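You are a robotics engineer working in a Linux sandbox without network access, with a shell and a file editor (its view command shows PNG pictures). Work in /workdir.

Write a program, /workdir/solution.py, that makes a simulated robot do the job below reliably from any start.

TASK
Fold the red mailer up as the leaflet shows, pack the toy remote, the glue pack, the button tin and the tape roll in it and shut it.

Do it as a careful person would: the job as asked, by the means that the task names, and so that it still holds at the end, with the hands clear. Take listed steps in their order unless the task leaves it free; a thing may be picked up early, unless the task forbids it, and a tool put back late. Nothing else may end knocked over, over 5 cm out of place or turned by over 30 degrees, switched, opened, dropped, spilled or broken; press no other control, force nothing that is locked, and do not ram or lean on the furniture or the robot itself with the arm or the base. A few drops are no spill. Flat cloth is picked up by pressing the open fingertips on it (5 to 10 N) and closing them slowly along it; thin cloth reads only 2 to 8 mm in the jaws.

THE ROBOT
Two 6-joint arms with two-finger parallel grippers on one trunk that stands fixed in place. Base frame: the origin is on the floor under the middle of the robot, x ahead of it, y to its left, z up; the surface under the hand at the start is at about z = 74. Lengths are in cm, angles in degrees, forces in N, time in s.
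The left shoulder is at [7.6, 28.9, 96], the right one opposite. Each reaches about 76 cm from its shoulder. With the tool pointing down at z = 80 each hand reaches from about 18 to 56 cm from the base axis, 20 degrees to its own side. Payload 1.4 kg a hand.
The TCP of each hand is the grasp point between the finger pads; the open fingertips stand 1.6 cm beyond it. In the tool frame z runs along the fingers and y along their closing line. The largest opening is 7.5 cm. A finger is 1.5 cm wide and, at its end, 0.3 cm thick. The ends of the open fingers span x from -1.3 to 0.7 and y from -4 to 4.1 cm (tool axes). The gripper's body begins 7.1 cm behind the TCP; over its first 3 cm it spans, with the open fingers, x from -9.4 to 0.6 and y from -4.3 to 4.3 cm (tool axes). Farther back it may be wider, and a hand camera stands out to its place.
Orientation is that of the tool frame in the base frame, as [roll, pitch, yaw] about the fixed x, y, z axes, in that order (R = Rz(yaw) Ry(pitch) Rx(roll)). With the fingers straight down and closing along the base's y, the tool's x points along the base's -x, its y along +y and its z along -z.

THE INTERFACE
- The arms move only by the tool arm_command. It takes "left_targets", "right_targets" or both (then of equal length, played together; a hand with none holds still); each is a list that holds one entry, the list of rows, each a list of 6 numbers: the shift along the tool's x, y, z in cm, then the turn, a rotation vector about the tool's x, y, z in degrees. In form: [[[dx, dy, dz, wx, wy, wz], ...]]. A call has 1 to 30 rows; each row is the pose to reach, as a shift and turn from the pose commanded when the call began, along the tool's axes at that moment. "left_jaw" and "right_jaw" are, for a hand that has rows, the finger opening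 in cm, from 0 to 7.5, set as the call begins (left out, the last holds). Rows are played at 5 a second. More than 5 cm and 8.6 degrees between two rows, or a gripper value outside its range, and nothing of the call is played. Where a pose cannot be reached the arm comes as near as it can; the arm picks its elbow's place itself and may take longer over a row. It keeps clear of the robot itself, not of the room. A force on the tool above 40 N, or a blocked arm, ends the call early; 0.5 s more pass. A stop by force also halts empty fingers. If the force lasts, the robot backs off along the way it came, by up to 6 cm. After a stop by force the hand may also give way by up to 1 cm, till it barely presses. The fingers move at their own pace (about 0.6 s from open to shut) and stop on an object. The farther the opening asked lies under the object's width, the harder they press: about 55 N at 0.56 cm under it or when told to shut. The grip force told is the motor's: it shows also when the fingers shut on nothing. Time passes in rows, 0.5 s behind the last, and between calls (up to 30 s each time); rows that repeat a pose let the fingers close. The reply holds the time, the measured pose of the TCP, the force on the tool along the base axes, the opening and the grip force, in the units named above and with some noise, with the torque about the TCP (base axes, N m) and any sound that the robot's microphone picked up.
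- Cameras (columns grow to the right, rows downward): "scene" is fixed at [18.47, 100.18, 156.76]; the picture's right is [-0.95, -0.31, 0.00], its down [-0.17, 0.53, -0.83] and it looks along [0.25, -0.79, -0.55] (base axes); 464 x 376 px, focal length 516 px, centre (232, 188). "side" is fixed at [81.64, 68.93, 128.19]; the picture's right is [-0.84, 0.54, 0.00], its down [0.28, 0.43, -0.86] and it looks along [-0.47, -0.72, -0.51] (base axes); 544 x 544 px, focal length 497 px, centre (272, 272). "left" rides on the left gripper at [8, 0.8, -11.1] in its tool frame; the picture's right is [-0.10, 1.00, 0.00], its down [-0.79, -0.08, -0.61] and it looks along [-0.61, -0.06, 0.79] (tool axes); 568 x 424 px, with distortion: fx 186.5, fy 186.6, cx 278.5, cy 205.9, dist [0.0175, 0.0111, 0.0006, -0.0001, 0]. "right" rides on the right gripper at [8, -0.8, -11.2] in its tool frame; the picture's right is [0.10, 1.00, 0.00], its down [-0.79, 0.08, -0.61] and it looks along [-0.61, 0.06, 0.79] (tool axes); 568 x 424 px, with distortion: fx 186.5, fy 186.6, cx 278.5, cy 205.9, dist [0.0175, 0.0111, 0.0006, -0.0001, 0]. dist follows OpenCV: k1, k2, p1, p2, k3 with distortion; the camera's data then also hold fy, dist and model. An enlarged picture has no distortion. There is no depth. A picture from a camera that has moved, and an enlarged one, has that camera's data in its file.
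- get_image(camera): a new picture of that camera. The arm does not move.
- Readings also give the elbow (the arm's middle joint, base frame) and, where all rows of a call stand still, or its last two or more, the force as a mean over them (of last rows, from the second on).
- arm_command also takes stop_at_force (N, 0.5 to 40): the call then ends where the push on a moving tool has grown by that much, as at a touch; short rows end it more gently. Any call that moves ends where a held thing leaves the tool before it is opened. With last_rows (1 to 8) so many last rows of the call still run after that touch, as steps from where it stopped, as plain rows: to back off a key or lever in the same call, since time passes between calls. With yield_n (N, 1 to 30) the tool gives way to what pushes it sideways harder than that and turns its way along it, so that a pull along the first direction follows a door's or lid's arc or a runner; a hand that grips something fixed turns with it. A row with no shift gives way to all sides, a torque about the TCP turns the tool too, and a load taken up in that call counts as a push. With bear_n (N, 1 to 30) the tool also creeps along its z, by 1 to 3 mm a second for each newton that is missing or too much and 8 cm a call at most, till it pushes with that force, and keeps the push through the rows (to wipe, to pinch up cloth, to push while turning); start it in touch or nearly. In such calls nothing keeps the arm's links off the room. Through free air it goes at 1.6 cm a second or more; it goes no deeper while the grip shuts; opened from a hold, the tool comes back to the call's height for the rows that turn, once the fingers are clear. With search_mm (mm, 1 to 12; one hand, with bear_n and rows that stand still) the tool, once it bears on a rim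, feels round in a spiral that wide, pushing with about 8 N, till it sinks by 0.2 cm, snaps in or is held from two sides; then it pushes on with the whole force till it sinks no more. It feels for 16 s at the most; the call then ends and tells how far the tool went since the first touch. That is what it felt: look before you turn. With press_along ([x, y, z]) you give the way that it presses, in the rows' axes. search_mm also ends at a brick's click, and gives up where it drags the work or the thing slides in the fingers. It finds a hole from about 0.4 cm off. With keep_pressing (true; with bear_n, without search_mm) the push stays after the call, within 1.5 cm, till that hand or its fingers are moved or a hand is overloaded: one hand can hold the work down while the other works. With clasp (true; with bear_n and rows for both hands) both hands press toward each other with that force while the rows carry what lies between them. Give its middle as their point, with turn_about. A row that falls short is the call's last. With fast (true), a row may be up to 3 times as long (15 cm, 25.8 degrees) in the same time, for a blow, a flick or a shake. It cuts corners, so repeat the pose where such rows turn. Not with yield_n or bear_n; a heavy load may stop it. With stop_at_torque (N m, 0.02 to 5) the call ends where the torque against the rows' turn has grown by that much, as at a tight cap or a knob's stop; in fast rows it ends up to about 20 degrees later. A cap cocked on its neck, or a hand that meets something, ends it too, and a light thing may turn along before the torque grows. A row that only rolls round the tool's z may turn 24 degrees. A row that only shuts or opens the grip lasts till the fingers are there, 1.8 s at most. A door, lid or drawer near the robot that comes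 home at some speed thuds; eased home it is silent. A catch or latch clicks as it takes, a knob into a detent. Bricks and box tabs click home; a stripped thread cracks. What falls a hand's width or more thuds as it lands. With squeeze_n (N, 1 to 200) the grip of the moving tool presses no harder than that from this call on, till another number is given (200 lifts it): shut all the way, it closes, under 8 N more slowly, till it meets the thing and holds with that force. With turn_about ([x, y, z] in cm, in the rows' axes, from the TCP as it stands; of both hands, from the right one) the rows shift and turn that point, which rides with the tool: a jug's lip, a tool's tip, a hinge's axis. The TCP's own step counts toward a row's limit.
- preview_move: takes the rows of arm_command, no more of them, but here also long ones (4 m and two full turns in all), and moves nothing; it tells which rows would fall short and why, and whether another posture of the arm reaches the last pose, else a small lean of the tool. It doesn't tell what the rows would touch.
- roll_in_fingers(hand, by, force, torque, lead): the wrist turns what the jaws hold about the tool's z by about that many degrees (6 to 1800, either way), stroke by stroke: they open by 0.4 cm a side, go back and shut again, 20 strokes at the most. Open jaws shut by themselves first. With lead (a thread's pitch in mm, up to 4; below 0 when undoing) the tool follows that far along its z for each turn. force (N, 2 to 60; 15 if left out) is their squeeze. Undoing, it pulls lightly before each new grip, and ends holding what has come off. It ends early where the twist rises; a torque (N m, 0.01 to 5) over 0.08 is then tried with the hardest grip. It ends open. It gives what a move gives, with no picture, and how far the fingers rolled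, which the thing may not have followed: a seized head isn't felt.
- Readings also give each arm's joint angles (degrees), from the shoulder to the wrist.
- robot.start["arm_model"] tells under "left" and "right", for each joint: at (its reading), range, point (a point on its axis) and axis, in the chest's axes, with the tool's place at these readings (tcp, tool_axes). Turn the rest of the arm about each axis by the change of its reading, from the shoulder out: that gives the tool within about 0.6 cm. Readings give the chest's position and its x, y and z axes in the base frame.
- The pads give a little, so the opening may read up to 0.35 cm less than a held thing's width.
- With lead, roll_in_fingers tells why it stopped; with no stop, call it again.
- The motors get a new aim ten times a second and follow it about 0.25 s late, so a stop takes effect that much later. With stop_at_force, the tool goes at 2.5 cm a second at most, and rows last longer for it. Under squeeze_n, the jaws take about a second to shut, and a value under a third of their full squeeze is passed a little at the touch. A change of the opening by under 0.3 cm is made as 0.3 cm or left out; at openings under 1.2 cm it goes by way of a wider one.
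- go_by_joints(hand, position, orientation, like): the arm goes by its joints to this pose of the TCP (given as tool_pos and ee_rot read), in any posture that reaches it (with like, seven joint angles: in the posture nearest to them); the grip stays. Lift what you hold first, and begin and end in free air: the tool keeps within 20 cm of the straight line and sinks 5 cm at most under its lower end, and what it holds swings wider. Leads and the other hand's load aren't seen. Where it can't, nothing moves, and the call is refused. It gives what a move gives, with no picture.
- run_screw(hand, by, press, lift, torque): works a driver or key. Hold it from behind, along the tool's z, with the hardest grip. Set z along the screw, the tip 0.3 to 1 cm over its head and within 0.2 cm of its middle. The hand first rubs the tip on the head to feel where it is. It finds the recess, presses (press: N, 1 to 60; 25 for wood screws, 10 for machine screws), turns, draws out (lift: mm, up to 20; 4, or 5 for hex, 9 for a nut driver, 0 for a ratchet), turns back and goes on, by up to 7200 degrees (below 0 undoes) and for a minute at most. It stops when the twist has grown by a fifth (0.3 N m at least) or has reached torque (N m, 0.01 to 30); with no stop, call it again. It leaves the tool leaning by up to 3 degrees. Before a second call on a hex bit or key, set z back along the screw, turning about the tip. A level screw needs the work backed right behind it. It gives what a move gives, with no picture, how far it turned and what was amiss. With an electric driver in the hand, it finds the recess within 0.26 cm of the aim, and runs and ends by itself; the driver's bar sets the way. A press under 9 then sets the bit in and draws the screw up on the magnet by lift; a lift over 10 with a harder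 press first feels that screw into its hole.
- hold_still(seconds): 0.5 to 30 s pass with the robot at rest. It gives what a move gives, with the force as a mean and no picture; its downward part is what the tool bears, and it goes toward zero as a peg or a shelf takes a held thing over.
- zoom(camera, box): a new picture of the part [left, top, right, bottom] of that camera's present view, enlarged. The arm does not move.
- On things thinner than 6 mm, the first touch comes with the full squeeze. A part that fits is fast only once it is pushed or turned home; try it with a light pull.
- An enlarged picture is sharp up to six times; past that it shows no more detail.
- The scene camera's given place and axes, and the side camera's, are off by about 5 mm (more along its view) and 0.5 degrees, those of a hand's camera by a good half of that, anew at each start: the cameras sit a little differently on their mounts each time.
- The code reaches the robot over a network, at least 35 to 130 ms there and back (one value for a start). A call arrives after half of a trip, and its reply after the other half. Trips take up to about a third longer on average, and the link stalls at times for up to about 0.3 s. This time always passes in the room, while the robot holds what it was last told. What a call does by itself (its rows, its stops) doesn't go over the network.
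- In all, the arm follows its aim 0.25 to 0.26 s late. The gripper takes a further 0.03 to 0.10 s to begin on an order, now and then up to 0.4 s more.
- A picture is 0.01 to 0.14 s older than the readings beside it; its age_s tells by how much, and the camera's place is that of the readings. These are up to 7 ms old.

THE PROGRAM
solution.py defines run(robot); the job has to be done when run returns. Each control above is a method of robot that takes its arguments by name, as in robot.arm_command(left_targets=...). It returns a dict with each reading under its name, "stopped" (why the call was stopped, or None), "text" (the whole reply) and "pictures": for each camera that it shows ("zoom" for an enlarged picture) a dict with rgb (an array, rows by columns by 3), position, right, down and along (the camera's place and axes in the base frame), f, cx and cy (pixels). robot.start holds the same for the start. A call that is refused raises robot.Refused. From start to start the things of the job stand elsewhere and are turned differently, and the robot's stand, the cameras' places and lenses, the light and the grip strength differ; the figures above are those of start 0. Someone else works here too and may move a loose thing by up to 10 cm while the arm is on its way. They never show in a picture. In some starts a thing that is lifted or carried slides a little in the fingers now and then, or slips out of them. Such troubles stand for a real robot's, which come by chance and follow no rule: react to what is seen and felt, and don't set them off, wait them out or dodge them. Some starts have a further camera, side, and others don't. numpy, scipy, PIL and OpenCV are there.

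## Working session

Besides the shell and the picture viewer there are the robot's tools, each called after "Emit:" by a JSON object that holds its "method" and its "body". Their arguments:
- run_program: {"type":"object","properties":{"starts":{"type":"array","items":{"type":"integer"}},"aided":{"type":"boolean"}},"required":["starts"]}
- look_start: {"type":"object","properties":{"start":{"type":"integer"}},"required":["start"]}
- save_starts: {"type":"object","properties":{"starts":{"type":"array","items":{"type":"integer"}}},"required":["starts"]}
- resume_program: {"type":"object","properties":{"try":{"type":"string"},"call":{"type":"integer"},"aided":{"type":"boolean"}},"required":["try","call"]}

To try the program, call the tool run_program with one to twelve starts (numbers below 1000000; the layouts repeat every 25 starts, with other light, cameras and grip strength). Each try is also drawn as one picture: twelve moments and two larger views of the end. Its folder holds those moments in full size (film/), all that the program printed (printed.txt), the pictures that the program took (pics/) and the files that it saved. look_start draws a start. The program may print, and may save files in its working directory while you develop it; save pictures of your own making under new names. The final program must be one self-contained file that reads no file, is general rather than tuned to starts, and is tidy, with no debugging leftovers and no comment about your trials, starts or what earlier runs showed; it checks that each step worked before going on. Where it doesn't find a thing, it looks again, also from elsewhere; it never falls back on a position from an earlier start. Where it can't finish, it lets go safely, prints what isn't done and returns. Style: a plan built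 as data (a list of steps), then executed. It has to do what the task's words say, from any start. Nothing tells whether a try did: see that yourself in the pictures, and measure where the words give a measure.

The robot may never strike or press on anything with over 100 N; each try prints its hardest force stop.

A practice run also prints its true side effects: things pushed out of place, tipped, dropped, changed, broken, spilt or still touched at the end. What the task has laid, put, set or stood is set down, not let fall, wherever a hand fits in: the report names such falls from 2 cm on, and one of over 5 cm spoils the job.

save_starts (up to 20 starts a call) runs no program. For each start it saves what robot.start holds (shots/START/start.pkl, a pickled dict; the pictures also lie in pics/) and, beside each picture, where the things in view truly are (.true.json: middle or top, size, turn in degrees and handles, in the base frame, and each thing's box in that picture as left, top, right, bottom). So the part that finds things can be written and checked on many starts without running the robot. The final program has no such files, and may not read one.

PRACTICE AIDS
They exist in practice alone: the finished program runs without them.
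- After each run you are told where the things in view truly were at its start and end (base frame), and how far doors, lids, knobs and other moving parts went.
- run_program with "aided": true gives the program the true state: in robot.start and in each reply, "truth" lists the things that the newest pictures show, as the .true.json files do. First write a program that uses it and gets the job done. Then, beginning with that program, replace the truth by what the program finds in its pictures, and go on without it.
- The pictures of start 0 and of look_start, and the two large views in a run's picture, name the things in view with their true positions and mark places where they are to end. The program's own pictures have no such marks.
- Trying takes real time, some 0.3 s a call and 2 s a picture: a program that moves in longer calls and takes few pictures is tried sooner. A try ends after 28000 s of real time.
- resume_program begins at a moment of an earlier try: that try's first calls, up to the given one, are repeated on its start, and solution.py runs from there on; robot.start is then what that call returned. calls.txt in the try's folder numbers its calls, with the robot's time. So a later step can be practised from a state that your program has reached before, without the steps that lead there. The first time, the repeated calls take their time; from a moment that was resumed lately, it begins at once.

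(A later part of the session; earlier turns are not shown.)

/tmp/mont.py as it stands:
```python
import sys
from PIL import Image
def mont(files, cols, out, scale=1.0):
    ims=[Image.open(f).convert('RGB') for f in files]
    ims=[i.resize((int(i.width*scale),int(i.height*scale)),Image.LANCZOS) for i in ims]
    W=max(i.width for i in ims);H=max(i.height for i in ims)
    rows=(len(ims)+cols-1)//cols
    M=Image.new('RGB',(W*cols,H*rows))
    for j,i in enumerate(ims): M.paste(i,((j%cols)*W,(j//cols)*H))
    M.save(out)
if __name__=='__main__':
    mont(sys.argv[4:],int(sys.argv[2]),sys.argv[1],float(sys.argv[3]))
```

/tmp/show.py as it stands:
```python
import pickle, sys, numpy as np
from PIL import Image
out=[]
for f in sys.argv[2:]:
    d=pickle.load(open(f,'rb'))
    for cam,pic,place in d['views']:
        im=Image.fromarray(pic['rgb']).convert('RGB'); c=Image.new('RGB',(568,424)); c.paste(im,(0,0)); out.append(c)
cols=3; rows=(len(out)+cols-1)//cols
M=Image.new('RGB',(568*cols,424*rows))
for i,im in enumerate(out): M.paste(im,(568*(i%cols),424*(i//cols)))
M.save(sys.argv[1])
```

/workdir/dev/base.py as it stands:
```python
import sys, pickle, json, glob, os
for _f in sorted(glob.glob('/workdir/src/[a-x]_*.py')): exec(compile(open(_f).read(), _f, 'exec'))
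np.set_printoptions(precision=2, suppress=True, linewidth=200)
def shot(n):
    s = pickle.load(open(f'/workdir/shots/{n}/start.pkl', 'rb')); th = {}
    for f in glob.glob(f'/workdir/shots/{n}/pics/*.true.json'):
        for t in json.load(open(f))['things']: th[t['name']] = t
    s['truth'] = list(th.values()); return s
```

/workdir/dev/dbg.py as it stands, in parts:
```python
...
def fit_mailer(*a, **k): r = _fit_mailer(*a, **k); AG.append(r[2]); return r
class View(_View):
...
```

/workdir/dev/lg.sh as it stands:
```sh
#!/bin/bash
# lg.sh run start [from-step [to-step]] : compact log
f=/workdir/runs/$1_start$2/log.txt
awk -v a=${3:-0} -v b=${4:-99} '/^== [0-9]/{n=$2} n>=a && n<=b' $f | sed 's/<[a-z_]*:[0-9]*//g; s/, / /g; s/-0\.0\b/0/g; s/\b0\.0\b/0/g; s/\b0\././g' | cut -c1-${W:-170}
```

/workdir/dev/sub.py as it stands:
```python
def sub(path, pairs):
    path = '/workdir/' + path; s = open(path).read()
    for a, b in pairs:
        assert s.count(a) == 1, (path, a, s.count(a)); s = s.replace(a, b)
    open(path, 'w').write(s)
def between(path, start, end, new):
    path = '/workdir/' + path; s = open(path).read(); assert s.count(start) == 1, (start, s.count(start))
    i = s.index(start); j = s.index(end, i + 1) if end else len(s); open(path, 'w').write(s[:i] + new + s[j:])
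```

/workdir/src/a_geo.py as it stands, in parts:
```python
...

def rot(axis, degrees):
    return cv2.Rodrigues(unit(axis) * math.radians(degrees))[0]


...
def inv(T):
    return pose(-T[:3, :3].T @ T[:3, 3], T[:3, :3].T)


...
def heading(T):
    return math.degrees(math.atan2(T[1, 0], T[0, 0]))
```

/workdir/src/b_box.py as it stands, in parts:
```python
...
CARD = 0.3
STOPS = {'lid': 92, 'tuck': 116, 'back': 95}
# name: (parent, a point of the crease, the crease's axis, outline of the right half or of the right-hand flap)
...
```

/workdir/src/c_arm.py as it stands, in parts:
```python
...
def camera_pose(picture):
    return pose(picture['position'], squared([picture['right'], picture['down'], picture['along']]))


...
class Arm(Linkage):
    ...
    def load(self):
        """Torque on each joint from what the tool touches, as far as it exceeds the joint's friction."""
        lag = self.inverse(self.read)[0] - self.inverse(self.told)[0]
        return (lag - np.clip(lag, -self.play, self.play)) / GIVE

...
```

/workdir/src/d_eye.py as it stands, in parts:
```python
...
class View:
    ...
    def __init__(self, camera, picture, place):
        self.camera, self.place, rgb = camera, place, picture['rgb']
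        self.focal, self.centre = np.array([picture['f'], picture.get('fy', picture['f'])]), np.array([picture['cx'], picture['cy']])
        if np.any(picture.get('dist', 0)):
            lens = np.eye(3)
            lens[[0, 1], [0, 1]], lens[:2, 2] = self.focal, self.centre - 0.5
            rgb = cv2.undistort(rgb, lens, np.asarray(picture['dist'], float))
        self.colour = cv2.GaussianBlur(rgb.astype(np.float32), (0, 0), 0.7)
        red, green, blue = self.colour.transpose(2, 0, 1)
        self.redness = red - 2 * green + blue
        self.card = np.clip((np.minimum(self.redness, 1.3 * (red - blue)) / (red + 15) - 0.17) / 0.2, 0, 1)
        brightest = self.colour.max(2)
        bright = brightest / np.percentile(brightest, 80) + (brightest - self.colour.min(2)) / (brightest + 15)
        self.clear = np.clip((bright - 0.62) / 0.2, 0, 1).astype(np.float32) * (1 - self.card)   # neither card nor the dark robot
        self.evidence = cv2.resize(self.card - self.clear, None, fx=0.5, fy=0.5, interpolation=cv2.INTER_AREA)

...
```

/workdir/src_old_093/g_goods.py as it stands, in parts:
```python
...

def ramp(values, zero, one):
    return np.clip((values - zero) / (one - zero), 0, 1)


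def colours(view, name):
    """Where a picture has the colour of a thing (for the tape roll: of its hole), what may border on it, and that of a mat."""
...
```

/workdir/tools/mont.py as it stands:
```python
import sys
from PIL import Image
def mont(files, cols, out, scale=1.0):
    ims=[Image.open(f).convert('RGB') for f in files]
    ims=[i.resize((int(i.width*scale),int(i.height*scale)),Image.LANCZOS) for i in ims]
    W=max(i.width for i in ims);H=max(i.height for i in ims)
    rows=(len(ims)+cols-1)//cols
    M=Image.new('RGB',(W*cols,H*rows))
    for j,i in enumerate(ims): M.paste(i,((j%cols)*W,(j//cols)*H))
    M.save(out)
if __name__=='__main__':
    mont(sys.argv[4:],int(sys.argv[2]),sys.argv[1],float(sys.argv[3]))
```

```bash
cd /workdir; python3 - <<'EOF'
import pickle, numpy as np
np.set_printoptions(precision=1, suppress=True, linewidth=200)
L = pickle.load(open('runs/093_start4/lags.pkl','rb'))
for l in L:
    a = l['left']
    if 360 <= a['call'] <= 380 or 395<=a['call']<=437: print(a['call'], 'told', a['told'], 'read-told', a['read']-a['told'], 'read-plan', a['read']-a['plan'], 'head', a['head'])
s = pickle.load(open('shots/4/start.pkl','rb')); print(s['arm_model']['left']['range'])
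EOF
python3 tools/mont.py /tmp/m.png 3 1 runs/093_start4/s373* runs/093_start4/s375* runs/093_start4/s378* runs/093_start4/s408* runs/093_start4/s435* runs/093_start4/s437*
```

```text
360 told [ 0.6 14.7 96.7 55.6 89.6  1. ] read-told [ 0.2 -0.1  0.8 -0.1 -0.9  0. ] read-plan [-0.2  0.9 -0.3  0.6 -0.3 -0.6] head [-1.  1. -1.  1.  1. -1.]
363 told [-23.7   9.8 108.3  28.9  76.  -20. ] read-told [ 0.7  0.3 -1.6  1.3  1.4  0.3] read-plan [ 0.3  1.3 -0.9  0.3  0.7 -0.3] head [-1.  1.  1. -1. -1. -1.]
366 told [-23.7   9.8 108.3  28.9  76.  -20. ] read-told [ 0.6  0.4 -1.7  1.4  1.4  0.3] read-plan [ 0.3  1.4 -0.9  0.3  0.7 -0.4] head [-1.  1.  1. -1. -1. -1.]
367 told [-4.7 60.6 51.8 56.8 98.5 48.2] read-told [ 0.   0.4 -1.2  1.4 -0.4 -0.5] read-plan [ 0.4  1.9 -0.5  0.6  0.3  0.2] head [ 1.  1.  1. -1.  1.  1.]
370 told [-5.1 58.4 47.8 59.7 98.8 50.3] read-told [ 0.2  2.  -0.6  0.6 -0.6 -0.5] read-plan [ 0.   0.1 -1.7  1.3  0.1  0.2] head [-0.4 -1.  -1.   1.   1.   1. ]
372 told [-6.2 67.  50.8 51.6 97.4 48.2] read-told [ 0.4 -0.9 -0.3  0.6  0.5  0.3] read-plan [ 0.   0.6  0.3 -0.2 -0.1 -0.4] head [-1.   1.   0.8 -1.  -1.  -1. ]
374 told [-6.1 63.5 49.2 52.2 97.4 49.5] read-told [ 0.3  2.   1.  -0.1  0.3 -0.6] read-plan [-0.   0.1 -0.1 -0.3 -0.3  0. ] head [-0.9 -1.  -1.  -0.2 -0.9  1. ]
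377 told [-6.1 63.8 50.  51.3 97.1 49.3] read-told [ 0.3  1.9  0.2  0.3  0.5 -0.4] read-plan [-0.   0.2 -0.  -0.5 -0.1  0. ] head [-0.9 -0.9 -0.1 -1.  -1.   0.6]
379 told [-4.7 64.6 26.7 77.8 98.3 50.2] read-told [-0.1 -0.1 -0.5 -4.2 -0.4 -0.4] read-plan [ 0.3  1.5 -1.6 -3.6  0.   0.2] head [ 1.   1.  -1.   1.   0.6  1. ]
380 told [-4.7 64.6 26.7 77.8 98.3 50.2] read-told [-0.1  1.5  0.9 -4.5 -0.4 -0.4] read-plan [ 0.3  3.1 -0.2 -3.8 -0.   0.2] head [ 1.   1.  -1.   1.   0.6  1. ]
396 told [-23.7   9.8 108.3  28.9  76.  -20. ] read-told [ 0.4  0.5 -1.5  1.3  1.   0.1] read-plan [-0.   1.5 -0.7  0.3  0.2 -0.6] head [-1.  1.  1. -1. -1. -1.]
397 told [-4.4 61.7 49.9 58.2 98.9 51.2] read-told [-0.  -0.  -0.1  0.9 -0.3 -0.6] read-plan [0.4 1.5 0.6 0.1 0.3 0.1] head [ 1.  1.  1. -1.  1.  1.]
400 told [-4.7 59.1 46.4 60.5 97.6 49.7] read-told [ 0.2  1.9  0.4 -0.7  0.8  0.6] read-plan [ 0.  -0.  -0.7 -0.1  0.1 -0.1] head [-0.4 -1.  -1.   1.  -1.  -1. ]
402 told [-5.9 67.6 49.5 52.4 97.4 48.8] read-told [ 0.4 -1.1  0.1  0.6  0.3  0.3] read-plan [-0.   0.4  0.7 -0.2 -0.4 -0.4] head [-1.   1.   0.8 -1.  -1.  -1. ]
404 told [-5.8 64.2 47.8 53.2 98.8 50.1] read-told [ 0.3  1.9  1.3 -0.4 -0.6 -0.5] read-plan [-0.   0.   0.2 -0.3  0.1  0.2] head [-0.9 -1.  -1.   0.2  1.   1. ]
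407 told [-5.9 64.4 48.3 52.6 98.8 50.3] read-told [ 0.4  1.8  0.6  0.3 -0.4 -0.6] read-plan [-0.   0.1 -0.2 -0.   0.2  0.1] head [-1.  -0.9 -0.7 -0.3  0.9  1. ]
409 told [-4.4 66.1 23.8 79.5 98.4 51. ] read-told [-0.2 -0.5 -0.1 -8.3  0.  -0.4] read-plan [ 0.2  1.  -1.1 -7.6  0.1  0.2] head [ 1.   1.  -1.   1.   0.1  1. ]
410 told [-4.4 66.1 23.8 79.5 98.4 51. ] read-told [-0.2  3.5  5.3 -6.6 -0.  -0.5] read-plan [ 0.1  5.   4.2 -6.   0.1  0.1] head [ 1.   1.  -1.   1.   0.1  1. ]
411 told [  2.7  10.1 112.1  43.7  73.5   3. ] read-told [-0.   0.1 -0.5 -1.9  1.3  1. ] read-plan [ 0.4 -1.1  0.2 -1.2  0.6  0.4] head [ 1. -1.  1.  1. -1. -1.]
412 told [  2.7  10.1 112.1  43.7  73.5   3. ] read-told [-0.   0.1 -0.5 -1.9  1.3  0.9] read-plan [ 0.4 -1.1  0.2 -1.2  0.5  0.3] head [ 1. -1.  1.  1. -1. -1.]
416 told [  2.7  10.1 112.1  43.7  73.5   3. ] read-told [-0.   0.1  0.  -1.9  1.3  1. ] read-plan [ 0.4 -1.1  0.7 -1.2  0.5  0.3] head [ 1. -1.  1.  1. -1. -1.]
420 told [ 0.6 14.7 96.7 55.6 89.6  1. ] read-told [ 0.5 -2.6  1.5 -1.8 -0.5  0.5] read-plan [ 0.1 -1.5  0.4 -1.2  0.1 -0.2] head [-1.  1. -1.  1.  1. -1.]
423 told [-23.7   9.8 108.3  28.9  76.  -20. ] read-told [ 0.  -2.7  0.5 -0.8 -0.1  0.5] read-plan [-0.4 -1.7  1.3 -1.8 -0.8 -0.1] head [-1.  1.  1. -1. -1. -1.]
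426 told [-23.7   9.8 108.3  28.9  76.  -20. ] read-told [ 0.  -2.7  0.6 -0.9 -0.1  0.5] read-plan [-0.4 -1.7  1.3 -1.9 -0.8 -0.1] head [-1.  1.  1. -1. -1. -1.]
427 told [-4.2 62.5 48.2 58.9 98.9 50.8] read-told [-0.1 -2.8  0.2 -1.  -0.6 -0.6] read-plan [ 0.3 -1.3  0.9 -1.8  0.1  0.1] head [ 1.  1.  1. -1.  1.  1.]
430 told [ -3.1  56.3  53.8  54.6 101.5  52.6] read-told [-0.2 -0.1 -0.5 -0.1 -0.6 -0.6] read-plan [ 0.2 -2.   0.2 -0.9  0.1  0.1] head [ 1. -1.  1. -1.  1.  1.]
432 told [ -5.   65.3  52.9  48.3 100.1  50.2] read-told [ 0.4 -3.1  1.5 -0.6  0.6  0.3] read-plan [ 0.  -1.6  0.9 -1.4  0.  -0.4] head [-1.   1.  -0.4 -1.  -0.8 -1. ]
434 told [ -4.9  65.3  52.4  49.8 100.   51.5] read-told [ 0.3 -2.5  0.  -0.8  0.5 -0.4] read-plan [ 0.  -0.9 -1.  -0.1 -0.1  0.2] head [-0.8  1.  -1.   1.  -1.   1. ]
436 told [ 11.1  -7.  155.9   2.3  77.5 -78.6] read-told [-0.3  1.1 -0.1 -2.1  1.3  0.4] read-plan [ 0.1  0.2  0.5 -2.6  0.6 -0.3] head [ 1.  -1.   1.  -0.4 -1.  -1. ]
[[-148.0, 173.0], [-88.0, 118.0], [0.0, 0.0], [2.0, 175.0], [-88.0, 88.0], [2.0, 178.0], [-118.0, 118.0]]
```

View /tmp/m.png

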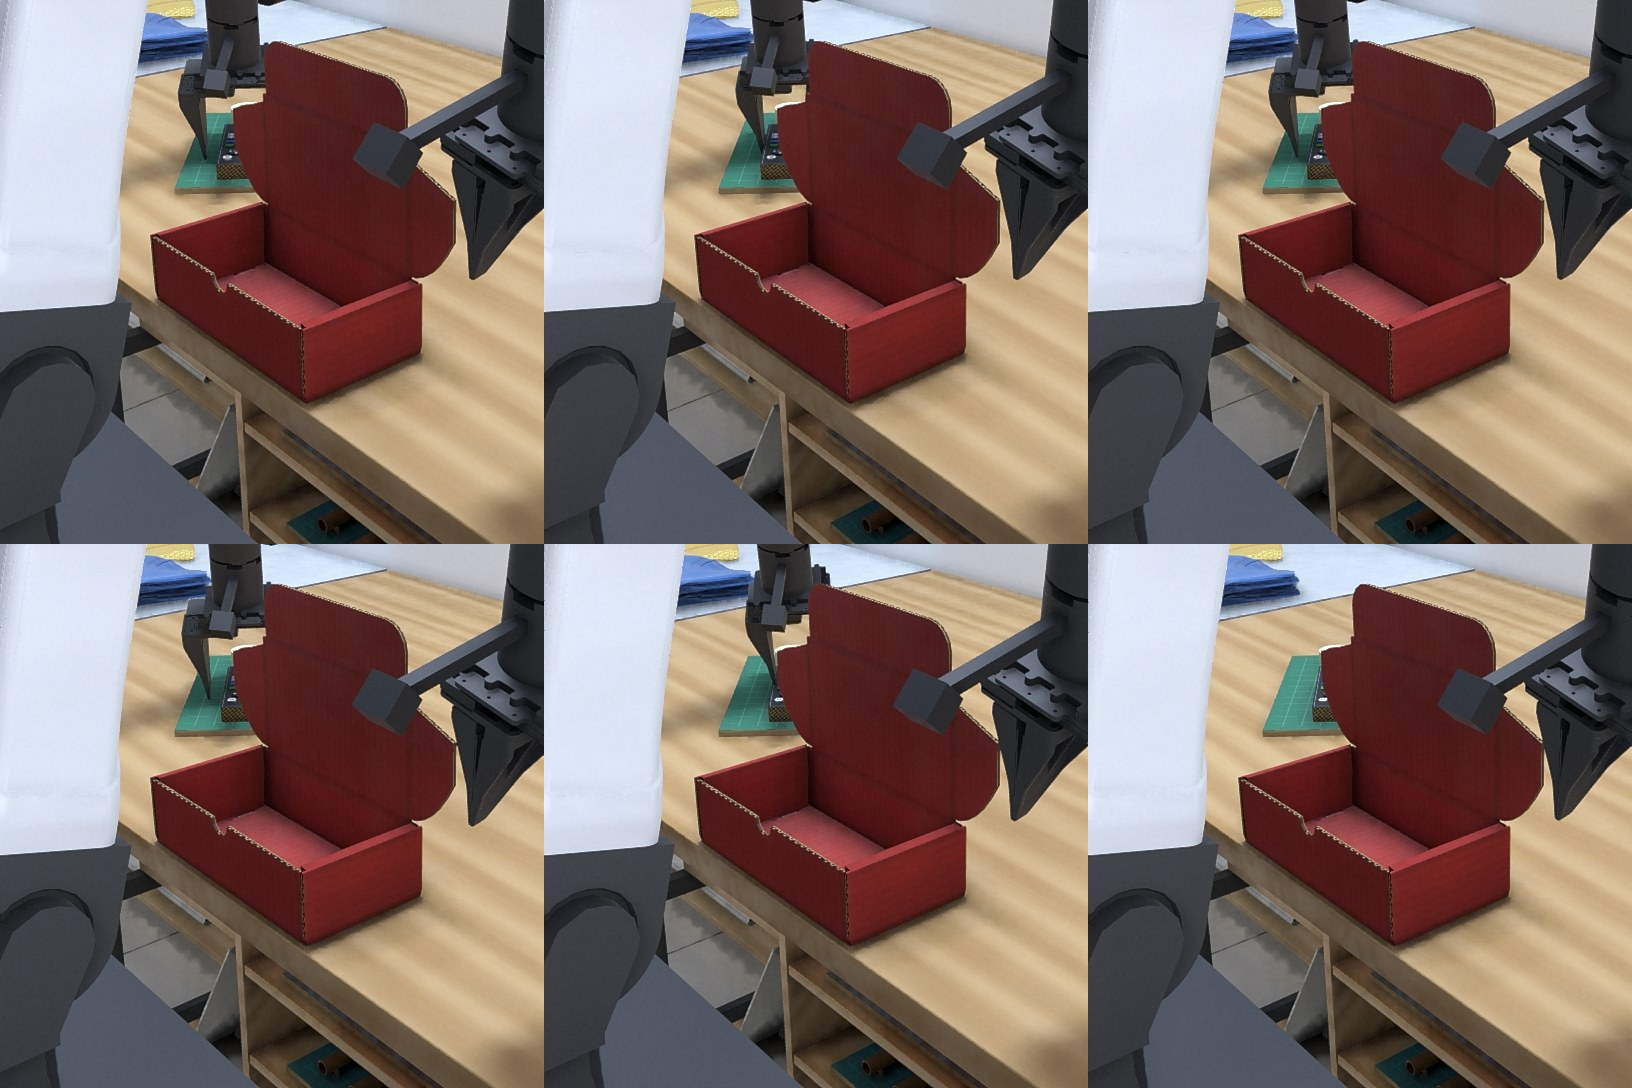

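```bash
cd /workdir; grep -h "pick_up:1[34]" runs/09*/log.txt | sed 's/.*pick_up:\(1[34]\).*|\(.\) e/\1 \2/' | paste - - | head -40; grep -h "fold_wing:19" runs/08[2-9]*/log.txt runs/09*/log.txt | cut -c1-200 | tail -16; python3 tools/mont.py /tmp/m.png 3 1 runs/093_start5/s523* runs/093_start5/s526* runs/093_start5/s534* runs/093_start5/s537* runs/093_start5/s557* runs/093_start5/s599*
```

```text
13 l[0.0, -0.4, -0.3] w6.96	14 l[-0.0, 0.4, 0.3] w4.23
13 r[0.1, 0.0, -0.0] w7.49	14 r[-0.1, -0.2, -0.0] w5.71
13 r[0.0, 0.3, 0.2] w6.89	14 r[-0.0, 0.1, 0.0] w4.48
13 l[-0.1, 0.2, 0.1] w7.10	14 l[-0.0, 0.2, 0.2] w4.69
13 l[0.0, -0.3, -0.6] w6.99	14 l[0.1, 0.1, -0.1] w4.60
13 l[0.1, -0.5, -0.7] w6.99	14 l[-0.1, 0.0, -0.1] w4.62
  !! call 432 pick_up:13<pack:7 stops so far: 1, the hardest at 40 N	13 l[-0.1, 0.6, 1.1] w6.99
  !! call 434 pick_up:14<pack:7 stops so far: 1, the hardest at 40 N	14 l[-0.0, 1.0, 1.4] w4.50
  !! call 464 pick_up:13<pack:7 stops so far: 1, the hardest at 40 N	13 l[-0.2, 0.9, 1.2] w6.99
  !! call 466 pick_up:14<pack:7 stops so far: 1, the hardest at 40 N	14 l[-0.1, 0.5, 0.9] w4.50
13 l[-0.1, 0.0, -0.1] w6.97	14 l[-0.1, 0.2, 0.1] w3.95
13 r[-0.2, 0.0, -0.1] w7.47	14 r[0.0, -0.2, -0.1] w5.72
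13 r[-0.1, 0.2, -0.1] w6.90	14 r[0.0, -0.1, -0.2] w4.20
13 l[-0.1, 0.2, -0.1] w7.08	14 l[0.0, -0.2, -0.1] w4.67
  <513 locate fold_wing:19 t=646> (40.1 -5.6 -94) ag 0.81 lid=-2 LW=75 d(0.0 -0.1 -0) | err LW-24 lid-2 tuck+6
  <498 locate fold_wing:19 t=641> (41.0 0.3 -93) ag 0.85 LT=86 LI=93 LW=92 d(0.1 -0.1 -0) | err LW+5 lid-2 tuck+3
  <523 locate fold_wing:19 t=683> (41.2 0.3 -92) ag 0.92 lid=-2 LT=86 LI=93 LW=92 d(-0.1 -0.0 -0) | err lid-2 tuck+2
  <497 locate fold_wing:19 t=647> (38.2 -2.0 -91) ag 0.84 lid=-2 LW=102 d(0.1 -0.1 0) | err LW-54 tuck+4
  [507 fold_wing:19] lid=-7 LW=161 d(0.2 0.3 -3) |l e[-0.2, 0.4, 0.1] w0.00 F[1.6, 1.7, -0.3] |r e[-0.0, 0.1, 0.1] w0.26 F[0.0, -2.9, -13.3]
  [530 fold_wing:19] lid=-9 RW=172 d(-0.2 -0.1 1) |r e[-0.9, 0.3, 0.8] w0.00 F[-1.0, 4.2, -1.8] |l e[0.1, 0.1, 0.2] w0.24 F[1.2, -2.8, -16.8]
  [521 fold_wing:19] lid=-7 LW=172 d(0.1 -0.1 -0) |l e[0.8, 0.0, 0.3] w0.00 F[0.4, 2.1, -0.2] |r e[-0.3, 0.1, 0.2] w0.24 F[-0.2, -2.5, -15.3]
  [544 fold_wing:19] lid=-8 LW=102 RW=172 d(-0.1 -0.1 0) |r e[-1.0, 0.2, 0.5] w0.00 F[-0.2, 2.5, -0.8] |l e[0.3, -0.1, 0.2] w0.24 F[0.1, -2.2, -14.9]
  [523 fold_wing:19] LW=110 RT=86 RI=94 d(0.9 0.2 -3) |l e[-2.1, 0.9, 0.3] w0.00 F[4.6, -0.5, 0.5] |r e[-0.3, -0.0, 0.2] w0.25 F[0.3, -3.1, -15.5]
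  [534 fold_wing:19] lid=-9 LW=87 RT=86 RI=94 d(0.1 -0.1 -0) |l e[1.6, 0.7, 1.3] w0.00 F[-0.1, 1.2, -0.3] |r e[-0.7, 0.1, 0.2] w0.25 F[2.1, -2.8, -12.1]
  [557 fold_wing:19] lid=-8 LW=67 RT=86 RI=94 RW=172 d(-0.1 -0.1 -0) |r e[-0.9, 0.2, 0.3] w0.00 F[0.1, 1.8, 0.0] |l e[-0.0, -0.0, 0.0] w0.25 F[1.2, -2.7, -16.4]
```

View /tmp/m.png

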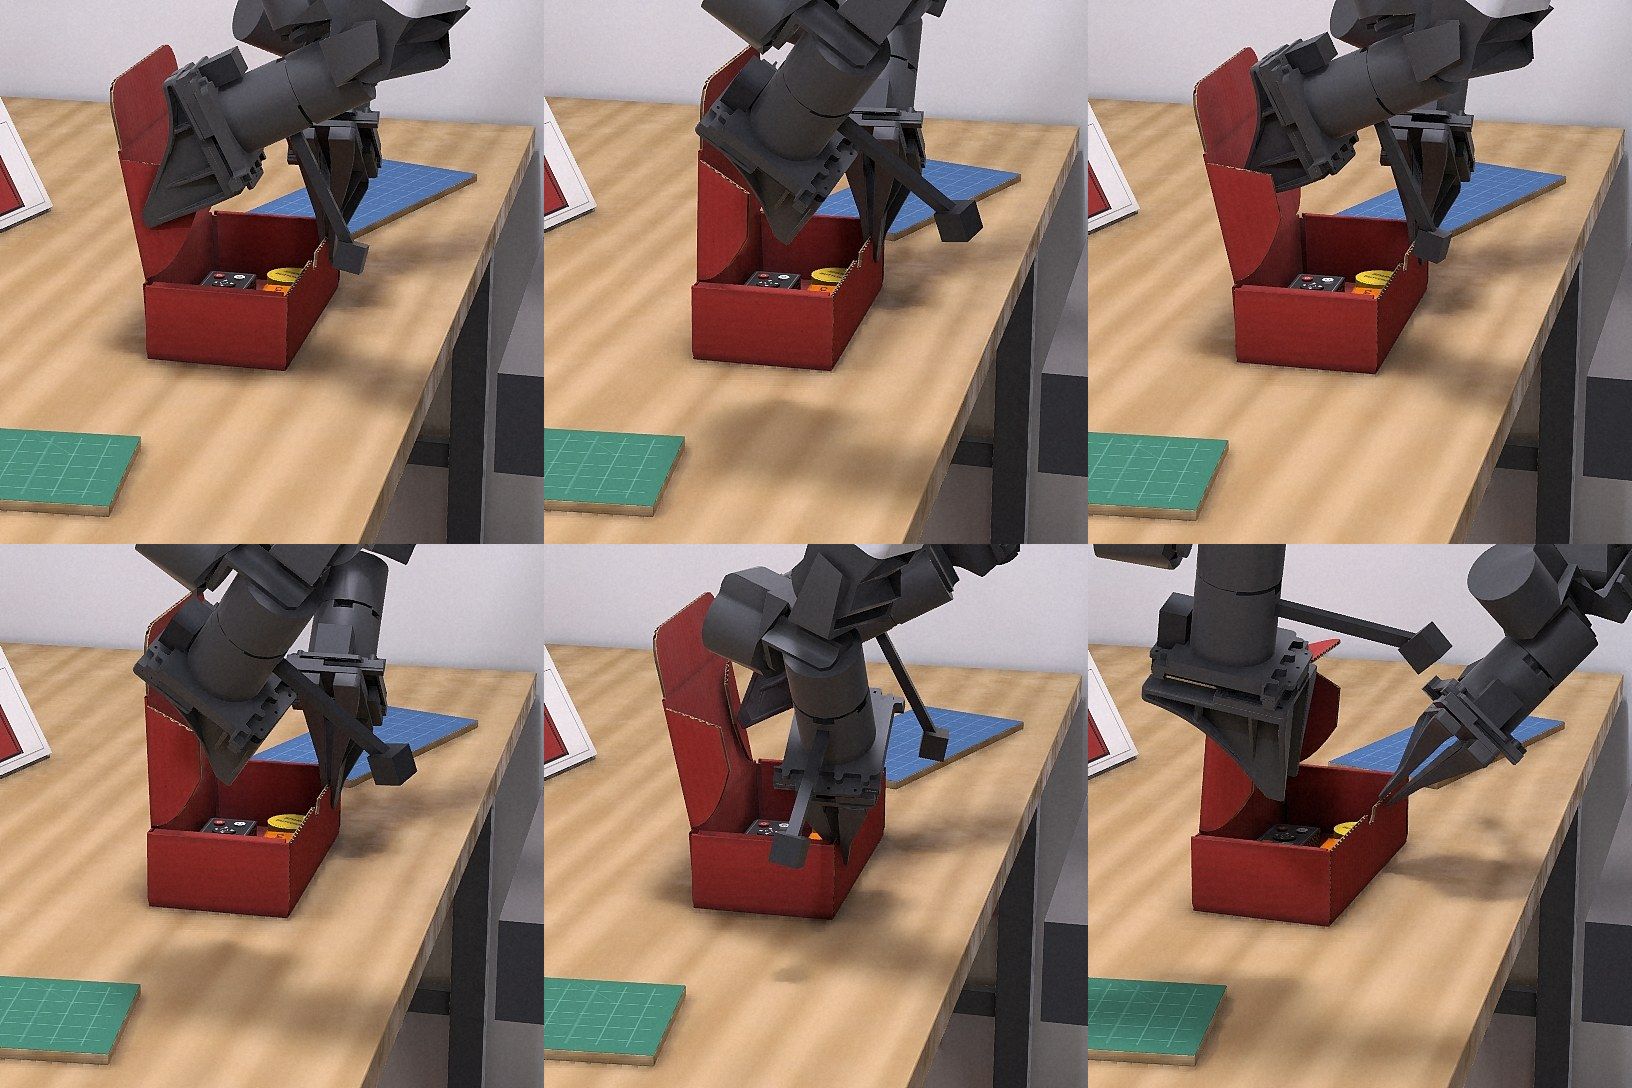

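```bash
cd /workdir; for s in 1 5; do W=170 bash dev/lg.sh 093 $s 18 18 | grep -E "spot|inhand|FAILED"; done; ls runs/093_start[145]/g*.pkl | tr '\n' ' '; cat dev/dry.py | head -60
```

```text
  spot 375 <genexpr>:0 l q .82 [53.0 33.3 74.8] err [0 .1 0] -0
  spot 379 pick_up:9 l q .84 [53.3 33.2 74.8] err [.2 -.1 0] -0
  inhand 389 q .71 shift [-.2 -.1] guess err [.4 -.5 .3] 0 fit err [.3 -.2 .2] 0
  spot 396 pack:10 l q .31 [38.7 -43.9 74.8] err [-2.6 -44.9 .5] 60
FAILED 397 Failed('the toy remote does not lie in its place') 
  spot 412 <genexpr>:0 l q .75 [41.7 -.2 74.3] err [.4 -1.2 0] 3
  spot 412 <genexpr>:0 r q .73 [41.6 2.3 74.3] err [.3 1.3 0] -2
  spot 380 <genexpr>:0 l q .81 [57.9 38.6 74.8] err [.3 -.3 0] 0
  spot 384 pick_up:9 l q .88 [58.0 38.6 74.8] err [.3 -.2 0] 0
  inhand 394 q .74 shift [.5 0] guess err [.2 -.5 .2] -1 fit err [.2 -1.0 .2] -1
  spot 401 pack:10 l q .40 [38.6 -40.4 74.8] err [-3.3 -45.5 .5] 56
FAILED 402 Failed('the toy remote does not lie in its place') 
  spot 417 <genexpr>:0 l q .71 [42.4 4.0 74.3] err [.5 -1.0 0] -1
runs/093_start1/g372l.pkl runs/093_start1/g372r.pkl runs/093_start1/g375l.pkl runs/093_start1/g375r.pkl runs/093_start1/g379l.pkl runs/093_start1/g396l.pkl runs/093_start1/g412l.pkl runs/093_start1/g412r.pkl runs/093_start1/g419l.pkl runs/093_start1/g419r.pkl runs/093_start1/g423r.pkl runs/093_start1/g440r.pkl runs/093_start1/g448l.pkl runs/093_start1/g448r.pkl runs/093_start1/g452r.pkl runs/093_start1/g469r.pkl runs/093_start1/g477l.pkl runs/093_start1/g477r.pkl runs/093_start1/g480l.pkl runs/093_start1/g480r.pkl runs/093_start1/g483l.pkl runs/093_start1/g483r.pkl runs/093_start1/g487l.pkl runs/093_start1/g504l.pkl runs/093_start4/g362l.pkl runs/093_start4/g362r.pkl runs/093_start4/g365l.pkl runs/093_start4/g365r.pkl runs/093_start4/g369l.pkl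 runs/093_start4/g392l.pkl runs/093_start4/g392r.pkl runs/093_start4/g395l.pkl runs/093_start4/g395r.pkl runs/093_start4/g399l.pkl runs/093_start4/g422l.pkl runs/093_start4/g422r.pkl runs/093_start4/g425l.pkl runs/093_start4/g425r.pkl runs/093_start4/g429l.pkl runs/093_start4/g454l.pkl runs/093_start4/g454r.pkl runs/093_start4/g457l.pkl runs/093_start4/g457r.pkl runs/093_start4/g461l.pkl runs/093_start4/g478l.pkl runs/093_start5/g380l.pkl runs/093_start5/g380r.pkl runs/093_start5/g384l.pkl runs/093_start5/g401l.pkl runs/093_start5/g417l.pkl runs/093_start5/g417r.pkl runs/093_start5/g424l.pkl runs/093_start5/g424r.pkl runs/093_start5/g428r.pkl runs/093_start5/g431r.pkl runs/093_start5/g448r.pkl runs/093_start5/g456l.pkl runs/093_start5/g456r.pkl runs/093_start5/g460r.pkl runs/093_start5/g477r.pkl runs/093_start5/g485l.pkl runs/093_start5/g485r.pkl runs/093_start5/g489l.pkl runs/093_start5/g506l.pkl """dry.py layout x y yaw [first last]: plays the plan on a fake robot, reports reach and clearance trouble"""
exec(open('/workdir/dev/base.py').read()); exec(open('/workdir/dev/model.py').read())
for _f in glob.glob('/workdir/src/y_*.py'): exec(open(_f).read())
exec(open('/workdir/dev/dbg.py').read()); os.makedirs('/tmp/dry', exist_ok=True); os.chdir('/tmp/dry')
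FULL = os.environ.get('FULL'); WORST = {}
def note(kind, value, more=''):
    key = (kind, STEP[0], sys._getframe(1).f_locals.get('who', ''))
    if value < WORST.get(key, (99,))[0]: WORST[key] = (value, more)
STEP = [0]
class Fake:
    class Refused(Exception): pass
    def __init__(s, n):
        s.start = shot(n); s.K = {k: Linkage(s.start, k) for k in SIDES}
        s.T = {k: read_pose(s.start, k) for k in s.K}; s.jaw = {k: 7.5 for k in s.K}; s.held = 0.25
    def reply(s):
        r = dict(stopped=None, text='t: 0 click', t=0, pictures={}, truth=[])
        for k in s.K:
            q = s.K[k].inverse(s.T[k])[0]
            if s.job: a = s.job.arms[k]; q = a.planned
            F = s.K[k].forward(q)[0]; r[k + '_tool_pos'] = F[:3, 3]; r[k + '_ee_rot'] = Rotation.from_matrix(F[:3, :3]).as_euler('xyz', degrees=True)
            r[k + '_joint angles'] = np.insert(q, 2, 0); r[k + '_gripper_width'] = s.jaw[k] or s.held
        return r
    def arm_command(s, **kw):
        who = caller().replace('arm_command:1<', '')
        s.held = {10: 2.6 if PLAN[STEP[0]][2] is pack else 3.2, 200: 0.85, 2: 0.85}.get(kw.get('squeeze_n'), s.held); T0 = dict(s.T); N = max(len(kw[k + '_targets'][0]) for k in s.K if k + '_targets' in kw)
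        for i in range(N):
            for k in s.K:
                if k + '_targets' in kw: s.T[k] = T0[k] @ nudge(kw[k + '_targets'][0][i]); s.jaw[k] = kw.get(k + '_jaw', s.jaw[k])
            if i % 3 == 0 or i == N - 1:
                S = {k: parts(s.K[k], s.T[k], s.jaw[k])[0] for k in s.K}; LK = ('motor', 'j4', 'fore', 'upper')
                if FULL:
                    C = {k: [np.vstack([P[::1 if l else 3] for n, P in S[k].items() if (n in LK) == l]) for l in (False, True)] for k in S}
                    for l1 in (0, 1):
                        tree = cKDTree(C['left'][l1])
                        for l2 in (0, 1):
                            d = tree.query(C['right'][l2], distance_upper_bound=6)[0].min() - (0, 0.7, 1.7)[l1 + l2]
                            if d < 2.5: note('ARMS', d, ('hands', 'hand-link', 'links')[l1 + l2])
                for k in S:
                    P = np.vstack([S[k][n] for n in S[k] if n not in ('upper', 'fore')])
                    d = min(np.maximum(P[:, 0] - 16.5, P[:, 2] - 85.8).min(), np.maximum(np.hypot(S[k]['cam'][:, 0] - 6, abs(S[k]['cam'][:, 1]) - 30) - 5.5, S[k]['cam'][:, 2] - 100).min())
                    if d < 0.7: note('BODY', d, k)
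        return s.reply()
    def hold_still(s, **kw): return s.reply()
class Dry(Job):
    def locate(s, *unknown):
        if STEP[0] == 2 and unknown: s.angles['right front ear'] = 30
        for k in unknown: s.angles.setdefault(k, 0)
    def view(s, camera): return None
    def row(s, arm, goal, push):
        T = Job.row(s, arm, goal, push); who = caller()
        if arm.margin < 3: note('IK', arm.margin, '%s %s' % (arm.side, arm.planned.round(0)))
        if FULL:
            pp = parts(s.robot.K[arm.side], goal, s.robot.jaw[arm.side])[0]; tip = at(goal, TIP); poses = panel_poses(s.place, s.angles)
            for n, P in pp.items():
                z = P[(P - tip) @ goal[:3, 2] < -3][:, 2]
                if len(z) and z.min() < TABLE + 1: note('TABLE', z.min() - TABLE, arm.side + ' ' + n)
                if n != 'upper' and (FULL == '2' or n[:2] not in ('f+', 'f-') or abs(at(inv(s.place), tip)[2]) > 9 and not push.any()):
                    for pn, d in panel_dist(P, poses).items():
                        if d < 0.8: note('BOX', d, '%s %s %s tip %s' % (arm.side, n, pn, at(inv(s.place), tip).round(1)))
        return T
```

```bash
cd /workdir; sed -n 60,90p dev/dry.py; python3 /tmp/show.py /tmp/m.png runs/093_start1/g396l.pkl runs/093_start4/g478l.pkl runs/093_start5/g401l.pkl runs/093_start1/g412l.pkl runs/093_start1/g504l.pkl runs/093_start1/h389l.pkl
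```

```text
        return T
def spot(job, view, name, guesses=()):
    x = {t['name']: t for t in job.robot.start['truth']}[name]
    if len(guesses) and in_tray(job, guesses[0]): return 1, guesses[0]
    return 1, pose(np.array(x['centre']) - Z * SIZES[name][2] / 2, rot(Z, x['yaw']))
def fit_thing(*a): return 0, None
def colours(*a): return 0, 0
def dry(n, x, y, yaw, first=2, last=99):
    F = Fake(n); F.job = None; job = F.job = Dry(F); job.place = job.home = on_table(x, y, yaw); job.room = np.ones((160, 280), np.float32) * (GROUND[..., 0] > float(os.environ.get('EDGE', 0))); WORST.clear()
    if first == 0:
        job.place = on_table(39, 0, -90)
        for l in LOOKOUTS: job.move({k: job.target(k, *l) for k in SIDES}, dict.fromkeys(SIDES, 0))
        job.place = on_table(x, y, yaw)
    job.move({k: job.target(k, (14, -1, 11), 0, 12, 10) for k in SIDES})
    if first >= 18: job.angles = dict(front=90, back=90, **{f'{s} {k}': v for s in SIDES for k, v in SIDE_WALL.items()}); job.park(*SIDES)
    for i, (what, _, step, *args) in list(enumerate(PLAN))[18 if first >= 18 else 2:last + 1]:
        STEP[0] = i; step(job, *args)
    return [(k, v) for k, v in WORST.items() if k[1] >= first]
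if __name__ == '__main__':
    a = sys.argv[1:]
    for k, v in dry(int(a[0]), *map(float, a[1:4]), *map(int, a[4:])): print(*k, '%.1f' % v[0], v[1])
```

View /tmp/m.png

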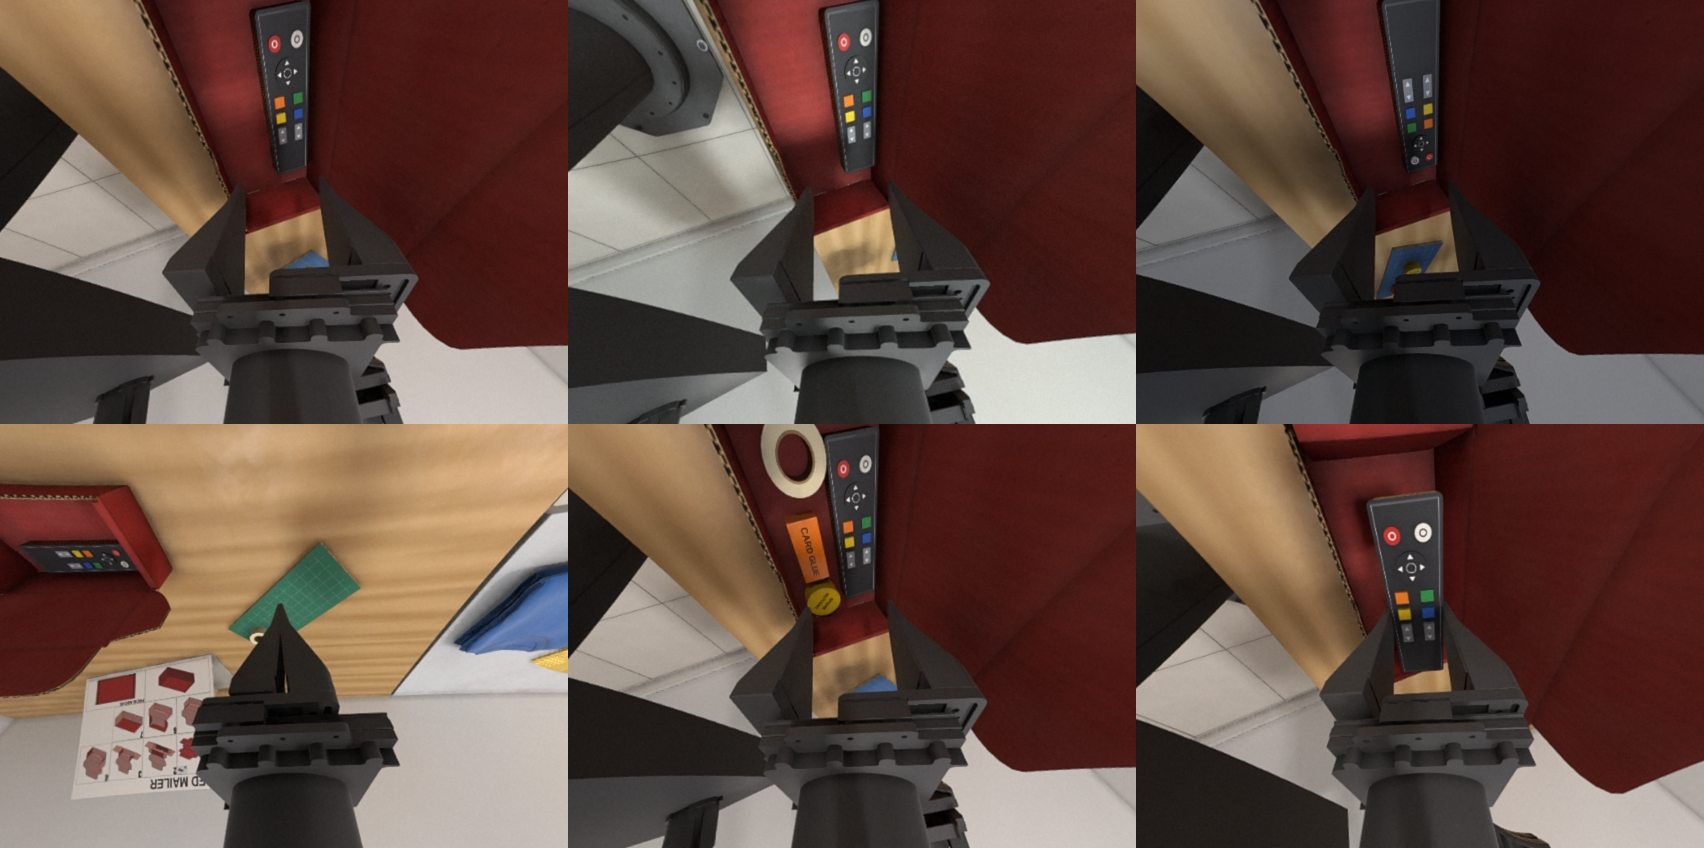

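```bash
cd /workdir; cp -r src src_old_094; cat > dev/bench.py <<'EOF'
# bench.py tag : refit all saved locates; prints error statistics
exec(open('/workdir/dev/base.py').read()); import time
from multiprocessing import Pool
cv2.setNumThreads(1)
def one(f):
    d = pickle.load(open(f, 'rb')); V = [View(*v) for v in d['views']][-3:]; place, ang, loose, unk = d['before']; t = time.time()
    m = d['things']['red mailer']
    if len(V) < 3 or m['centre'][2] > 74.5 or m['tilt'] > 2: return None
    if any(abs(ang.get(k, 0) - v) > 25 for k, v in d['true'][1].items() if k not in unk): return None
    for rough in (0.5, 4):
        P, A, ag = fit_mailer(V, place, ang, loose, unk, rough)
        if ag > 0.6: break
    D = inv(P) @ d['true'][0]
    return f, ag, D[0, 3], D[1, 3], heading(D), {k: A.get(k, 0) - d['true'][1].get(k, 0) for k in {*loose, *unk}}, unk, time.time() - t
if __name__ == '__main__':
    fs = sorted(f for p in (sys.argv[2:] or ['093']) for f in glob.glob(f'/workdir/runs/{p}_start*/v*.pkl'))
    R = [r for r in Pool(2).map(one, fs, 4) if r]; pickle.dump(R, open(f'/tmp/bench_{sys.argv[1]}.pkl', 'wb'))
    a = np.array([r[1:5] for r in R]); print(len(R), 'ag pct', np.percentile(a[:, 0], [0, 2, 10, 50]), 'rms', np.sqrt((a[:, 1:] ** 2).mean(0)), 'max', abs(a[:, 1:]).max(0), 't', np.mean([r[-1] for r in R]))
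    for k in sorted({k for r in R for k in r[5]}):
        e = np.array([r[5][k] for r in R if k in r[5]]); print('  ', k, len(e), 'med %.1f p90 %.1f max %.1f' % (np.median(e), np.percentile(abs(e), 90), abs(e).max()))
    for r in R:
        if r[1] < 0.6 or np.hypot(r[2], r[3]) > 0.45 or any(abs(r[5][k]) > 9 for k in r[6]): print(r[0][14:], 'ag %.2f d %.1f %.1f %.0f' % r[1:5], {k: round(v) for k, v in r[5].items() if abs(v) > 4}, r[6])
EOF
export OMP_NUM_THREADS=1 OPENBLAS_NUM_THREADS=1; time python3 dev/bench.py a 093 082
```

```text
279 ag pct [0.44 0.64 0.75 0.85] rms [0.14 0.1  0.36] max [0.9  0.78 1.72] t 0.13484146432637314
   back 36 med 0.7 p90 2.5 max 3.9
   front 177 med -0.5 p90 3.3 max 89.0
   left back ear 10 med -3.6 p90 8.2 max 12.3
   left front ear 10 med 2.3 p90 8.6 max 12.2
   left outer 10 med 1.4 p90 23.5 max 23.9
   left wing 6 med 1.7 p90 38.7 max 53.5
   lid 91 med -0.9 p90 2.5 max 6.6
   right back ear 9 med 0.6 p90 9.9 max 14.1
   right front ear 17 med 3.2 p90 5.1 max 5.3
   right outer 9 med -0.7 p90 4.8 max 5.6
   right wing 2 med 0.2 p90 1.1 max 1.1
   tuck 91 med 0.9 p90 6.8 max 18.8
082_start0/v175.pkl ag 0.91 d -0.1 -0.1 -0 {'left back ear': -12} ('left back ear',)
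082_start0/v189.pkl ag 0.56 d 0.9 -0.0 1 {'left outer': 23} ('left outer',)
082_start0/v513.pkl ag 0.81 d 0.0 -0.1 -0 {'tuck': 6, 'left wing': -24} ('left wing',)
082_start3/v571.pkl ag 0.87 d 0.1 -0.1 0 {'tuck': -17} ('lid', 'tuck')
082_start8/v497.pkl ag 0.84 d 0.1 -0.1 0 {'tuck': 4, 'left wing': -54} ('left wing',)
093_start1/v596.pkl ag 0.92 d 0.1 -0.1 0 {'tuck': 19} ('lid', 'tuck')
093_start10/v253.pkl ag 0.44 d -0.3 -0.8 -2 {'front': 9} ('back',)
093_start2/v174.pkl ag 0.62 d 0.1 -0.1 0 {'left outer': 24} ('left outer',)
093_start2/v343.pkl ag 0.87 d -0.1 0.0 -0 {'front': 89} ('back', 'front', 'lid', 'tuck')
093_start4/v099.pkl ag 0.89 d 0.1 -0.1 0 {'left front ear': 12} ('left front ear',)
093_start5/v174.pkl ag 0.65 d 0.3 -0.1 1 {'left outer': 16} ('left outer',)
093_start5/v233.pkl ag 0.94 d -0.2 -0.2 -0 {'right back ear': -14} ('right back ear',)
093_start6/v174.pkl ag 0.44 d 0.8 0.1 1 {'left outer': 23} ('left outer',)
093_start6/v186.pkl ag 0.80 d -0.1 0.1 0 {'front': 84} ('front',)
093_start6/v199.pkl ag 0.81 d -0.1 0.1 0 {'front': 79} ('front',)
093_start6/v212.pkl ag 0.80 d -0.0 0.1 -0 {'front': 81} ('front',)
real	0m32.692s
user	0m58.695s
sys	0m2.058s
```

```bash
cd /workdir; export OMP_NUM_THREADS=1 OPENBLAS_NUM_THREADS=1; python3 - <<'EOF'
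exec(open('/workdir/dev/sub.py').read())
sub('src/b_box.py', [("STOPS = {'lid': 92, 'tuck': 116, 'back': 95}", "STOPS = {'front': 95, 'back': 95, 'lid': 92, 'tuck': 116}")])
sub('src/d_eye.py', [("""        bright = brightest / np.percentile(brightest, 80) + (brightest - self.colour.min(2)) / (brightest + 15)
        self.clear = np.clip((bright - 0.62) / 0.2, 0, 1).astype(np.float32) * (1 - self.card)   # neither card nor the dark robot
""", """        tinted = (brightest - self.colour.min(2)) / (brightest + 15)
        robot = np.maximum(ramp(brightest / np.percentile(brightest, 80) + tinted, 0.82, 0.62), (camera == 'scene') * ramp(tinted, 0.24, 0.14))
        self.clear = ((1 - robot) * (1 - self.card)).astype(np.float32)
"""), ("self.card = np.clip((np.minimum(self.redness, 1.3 * (red - blue)) / (red + 15) - 0.17) / 0.2, 0, 1)", "self.card = ramp(np.minimum(self.redness, 1.3 * (red - blue)) / (red + 15), 0.17, 0.37)")])
sub('src/g_goods.py', [("""def ramp(values, zero, one):
    return np.clip((values - zero) / (one - zero), 0, 1)


""", "")])
sub('src/a_geo.py', [("def rot(axis", """def ramp(values, zero, one):
    return np.clip((values - zero) / (one - zero), 0, 1)


def rot(axis""")])
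EOF
python3 dev/bench.py b 093 082; python3 - <<'EOF'
exec(open('/workdir/dev/base.py').read())
from PIL import Image
ims=[]
for n in range(25):
    s = pickle.load(open(f'/workdir/shots/{n}/start.pkl','rb')); p = s['pictures']['scene']; v = View('scene', p, camera_pose(p))
    ims.append(cv2.resize(np.hstack([p['rgb'], (np.dstack([v.card, v.clear, 0*v.card])*255).astype(np.uint8)]), None, fx=.42, fy=.42, interpolation=cv2.INTER_AREA))
Image.fromarray(np.vstack([np.hstack(ims[i*4:i*4+4]) for i in range(6)])).save('/tmp/m.png')
EOF
```

```text
279 ag pct [0.57 0.71 0.77 0.86] rms [0.15 0.09 0.34] max [1.1  0.23 0.97] t 0.13536518790815893
   back 36 med 0.4 p90 2.1 max 3.8
   front 177 med -0.1 p90 3.2 max 10.5
   left back ear 10 med -3.6 p90 8.2 max 12.3
   left front ear 10 med 2.3 p90 8.6 max 12.5
   left outer 10 med 1.6 p90 23.4 max 23.9
   left wing 6 med 1.7 p90 38.8 max 53.5
   lid 91 med -0.9 p90 2.4 max 5.8
   right back ear 9 med 0.4 p90 18.0 max 33.6
   right front ear 17 med 3.2 p90 5.0 max 5.3
   right outer 9 med -0.6 p90 4.9 max 5.8
   right wing 2 med 0.5 p90 1.5 max 1.6
   tuck 91 med 0.9 p90 6.6 max 18.8
082_start0/v175.pkl ag 0.91 d -0.1 -0.1 -0 {'left back ear': -12} ('left back ear',)
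082_start0/v189.pkl ag 0.71 d 0.3 -0.0 1 {'left outer': 22} ('left outer',)
082_start0/v513.pkl ag 0.83 d 0.0 -0.1 -0 {'tuck': 5, 'left wing': -24} ('left wing',)
082_start3/v571.pkl ag 0.86 d 0.1 -0.1 0 {'tuck': -17} ('lid', 'tuck')
082_start8/v497.pkl ag 0.84 d 0.1 -0.1 0 {'tuck': 4, 'left wing': -54} ('left wing',)
093_start1/v596.pkl ag 0.92 d 0.1 -0.1 0 {'tuck': 19} ('lid', 'tuck')
093_start10/v150.pkl ag 0.68 d 0.7 -0.1 1 {} ('left outer',)
093_start2/v174.pkl ag 0.67 d 0.1 -0.1 0 {'left outer': 24} ('left outer',)
093_start2/v233.pkl ag 0.93 d -0.2 -0.1 -1 {'right back ear': -34} ('right back ear',)
093_start4/v099.pkl ag 0.94 d 0.1 -0.1 0 {'left front ear': 12} ('left front ear',)
093_start5/v174.pkl ag 0.69 d 0.2 -0.1 1 {'left outer': 16} ('left outer',)
093_start5/v233.pkl ag 0.94 d -0.2 -0.2 -0 {'right back ear': -14} ('right back ear',)
093_start6/v174.pkl ag 0.57 d 1.1 0.1 1 {'left outer': 23} ('left outer',)
093_start6/v186.pkl ag 0.81 d -0.1 0.1 0 {'front': 10} ('front',)
093_start6/v199.pkl ag 0.81 d -0.1 0.0 0 {'front': 10} ('front',)
093_start6/v212.pkl ag 0.82 d -0.0 0.1 -0 {'front': 10} ('front',)
```

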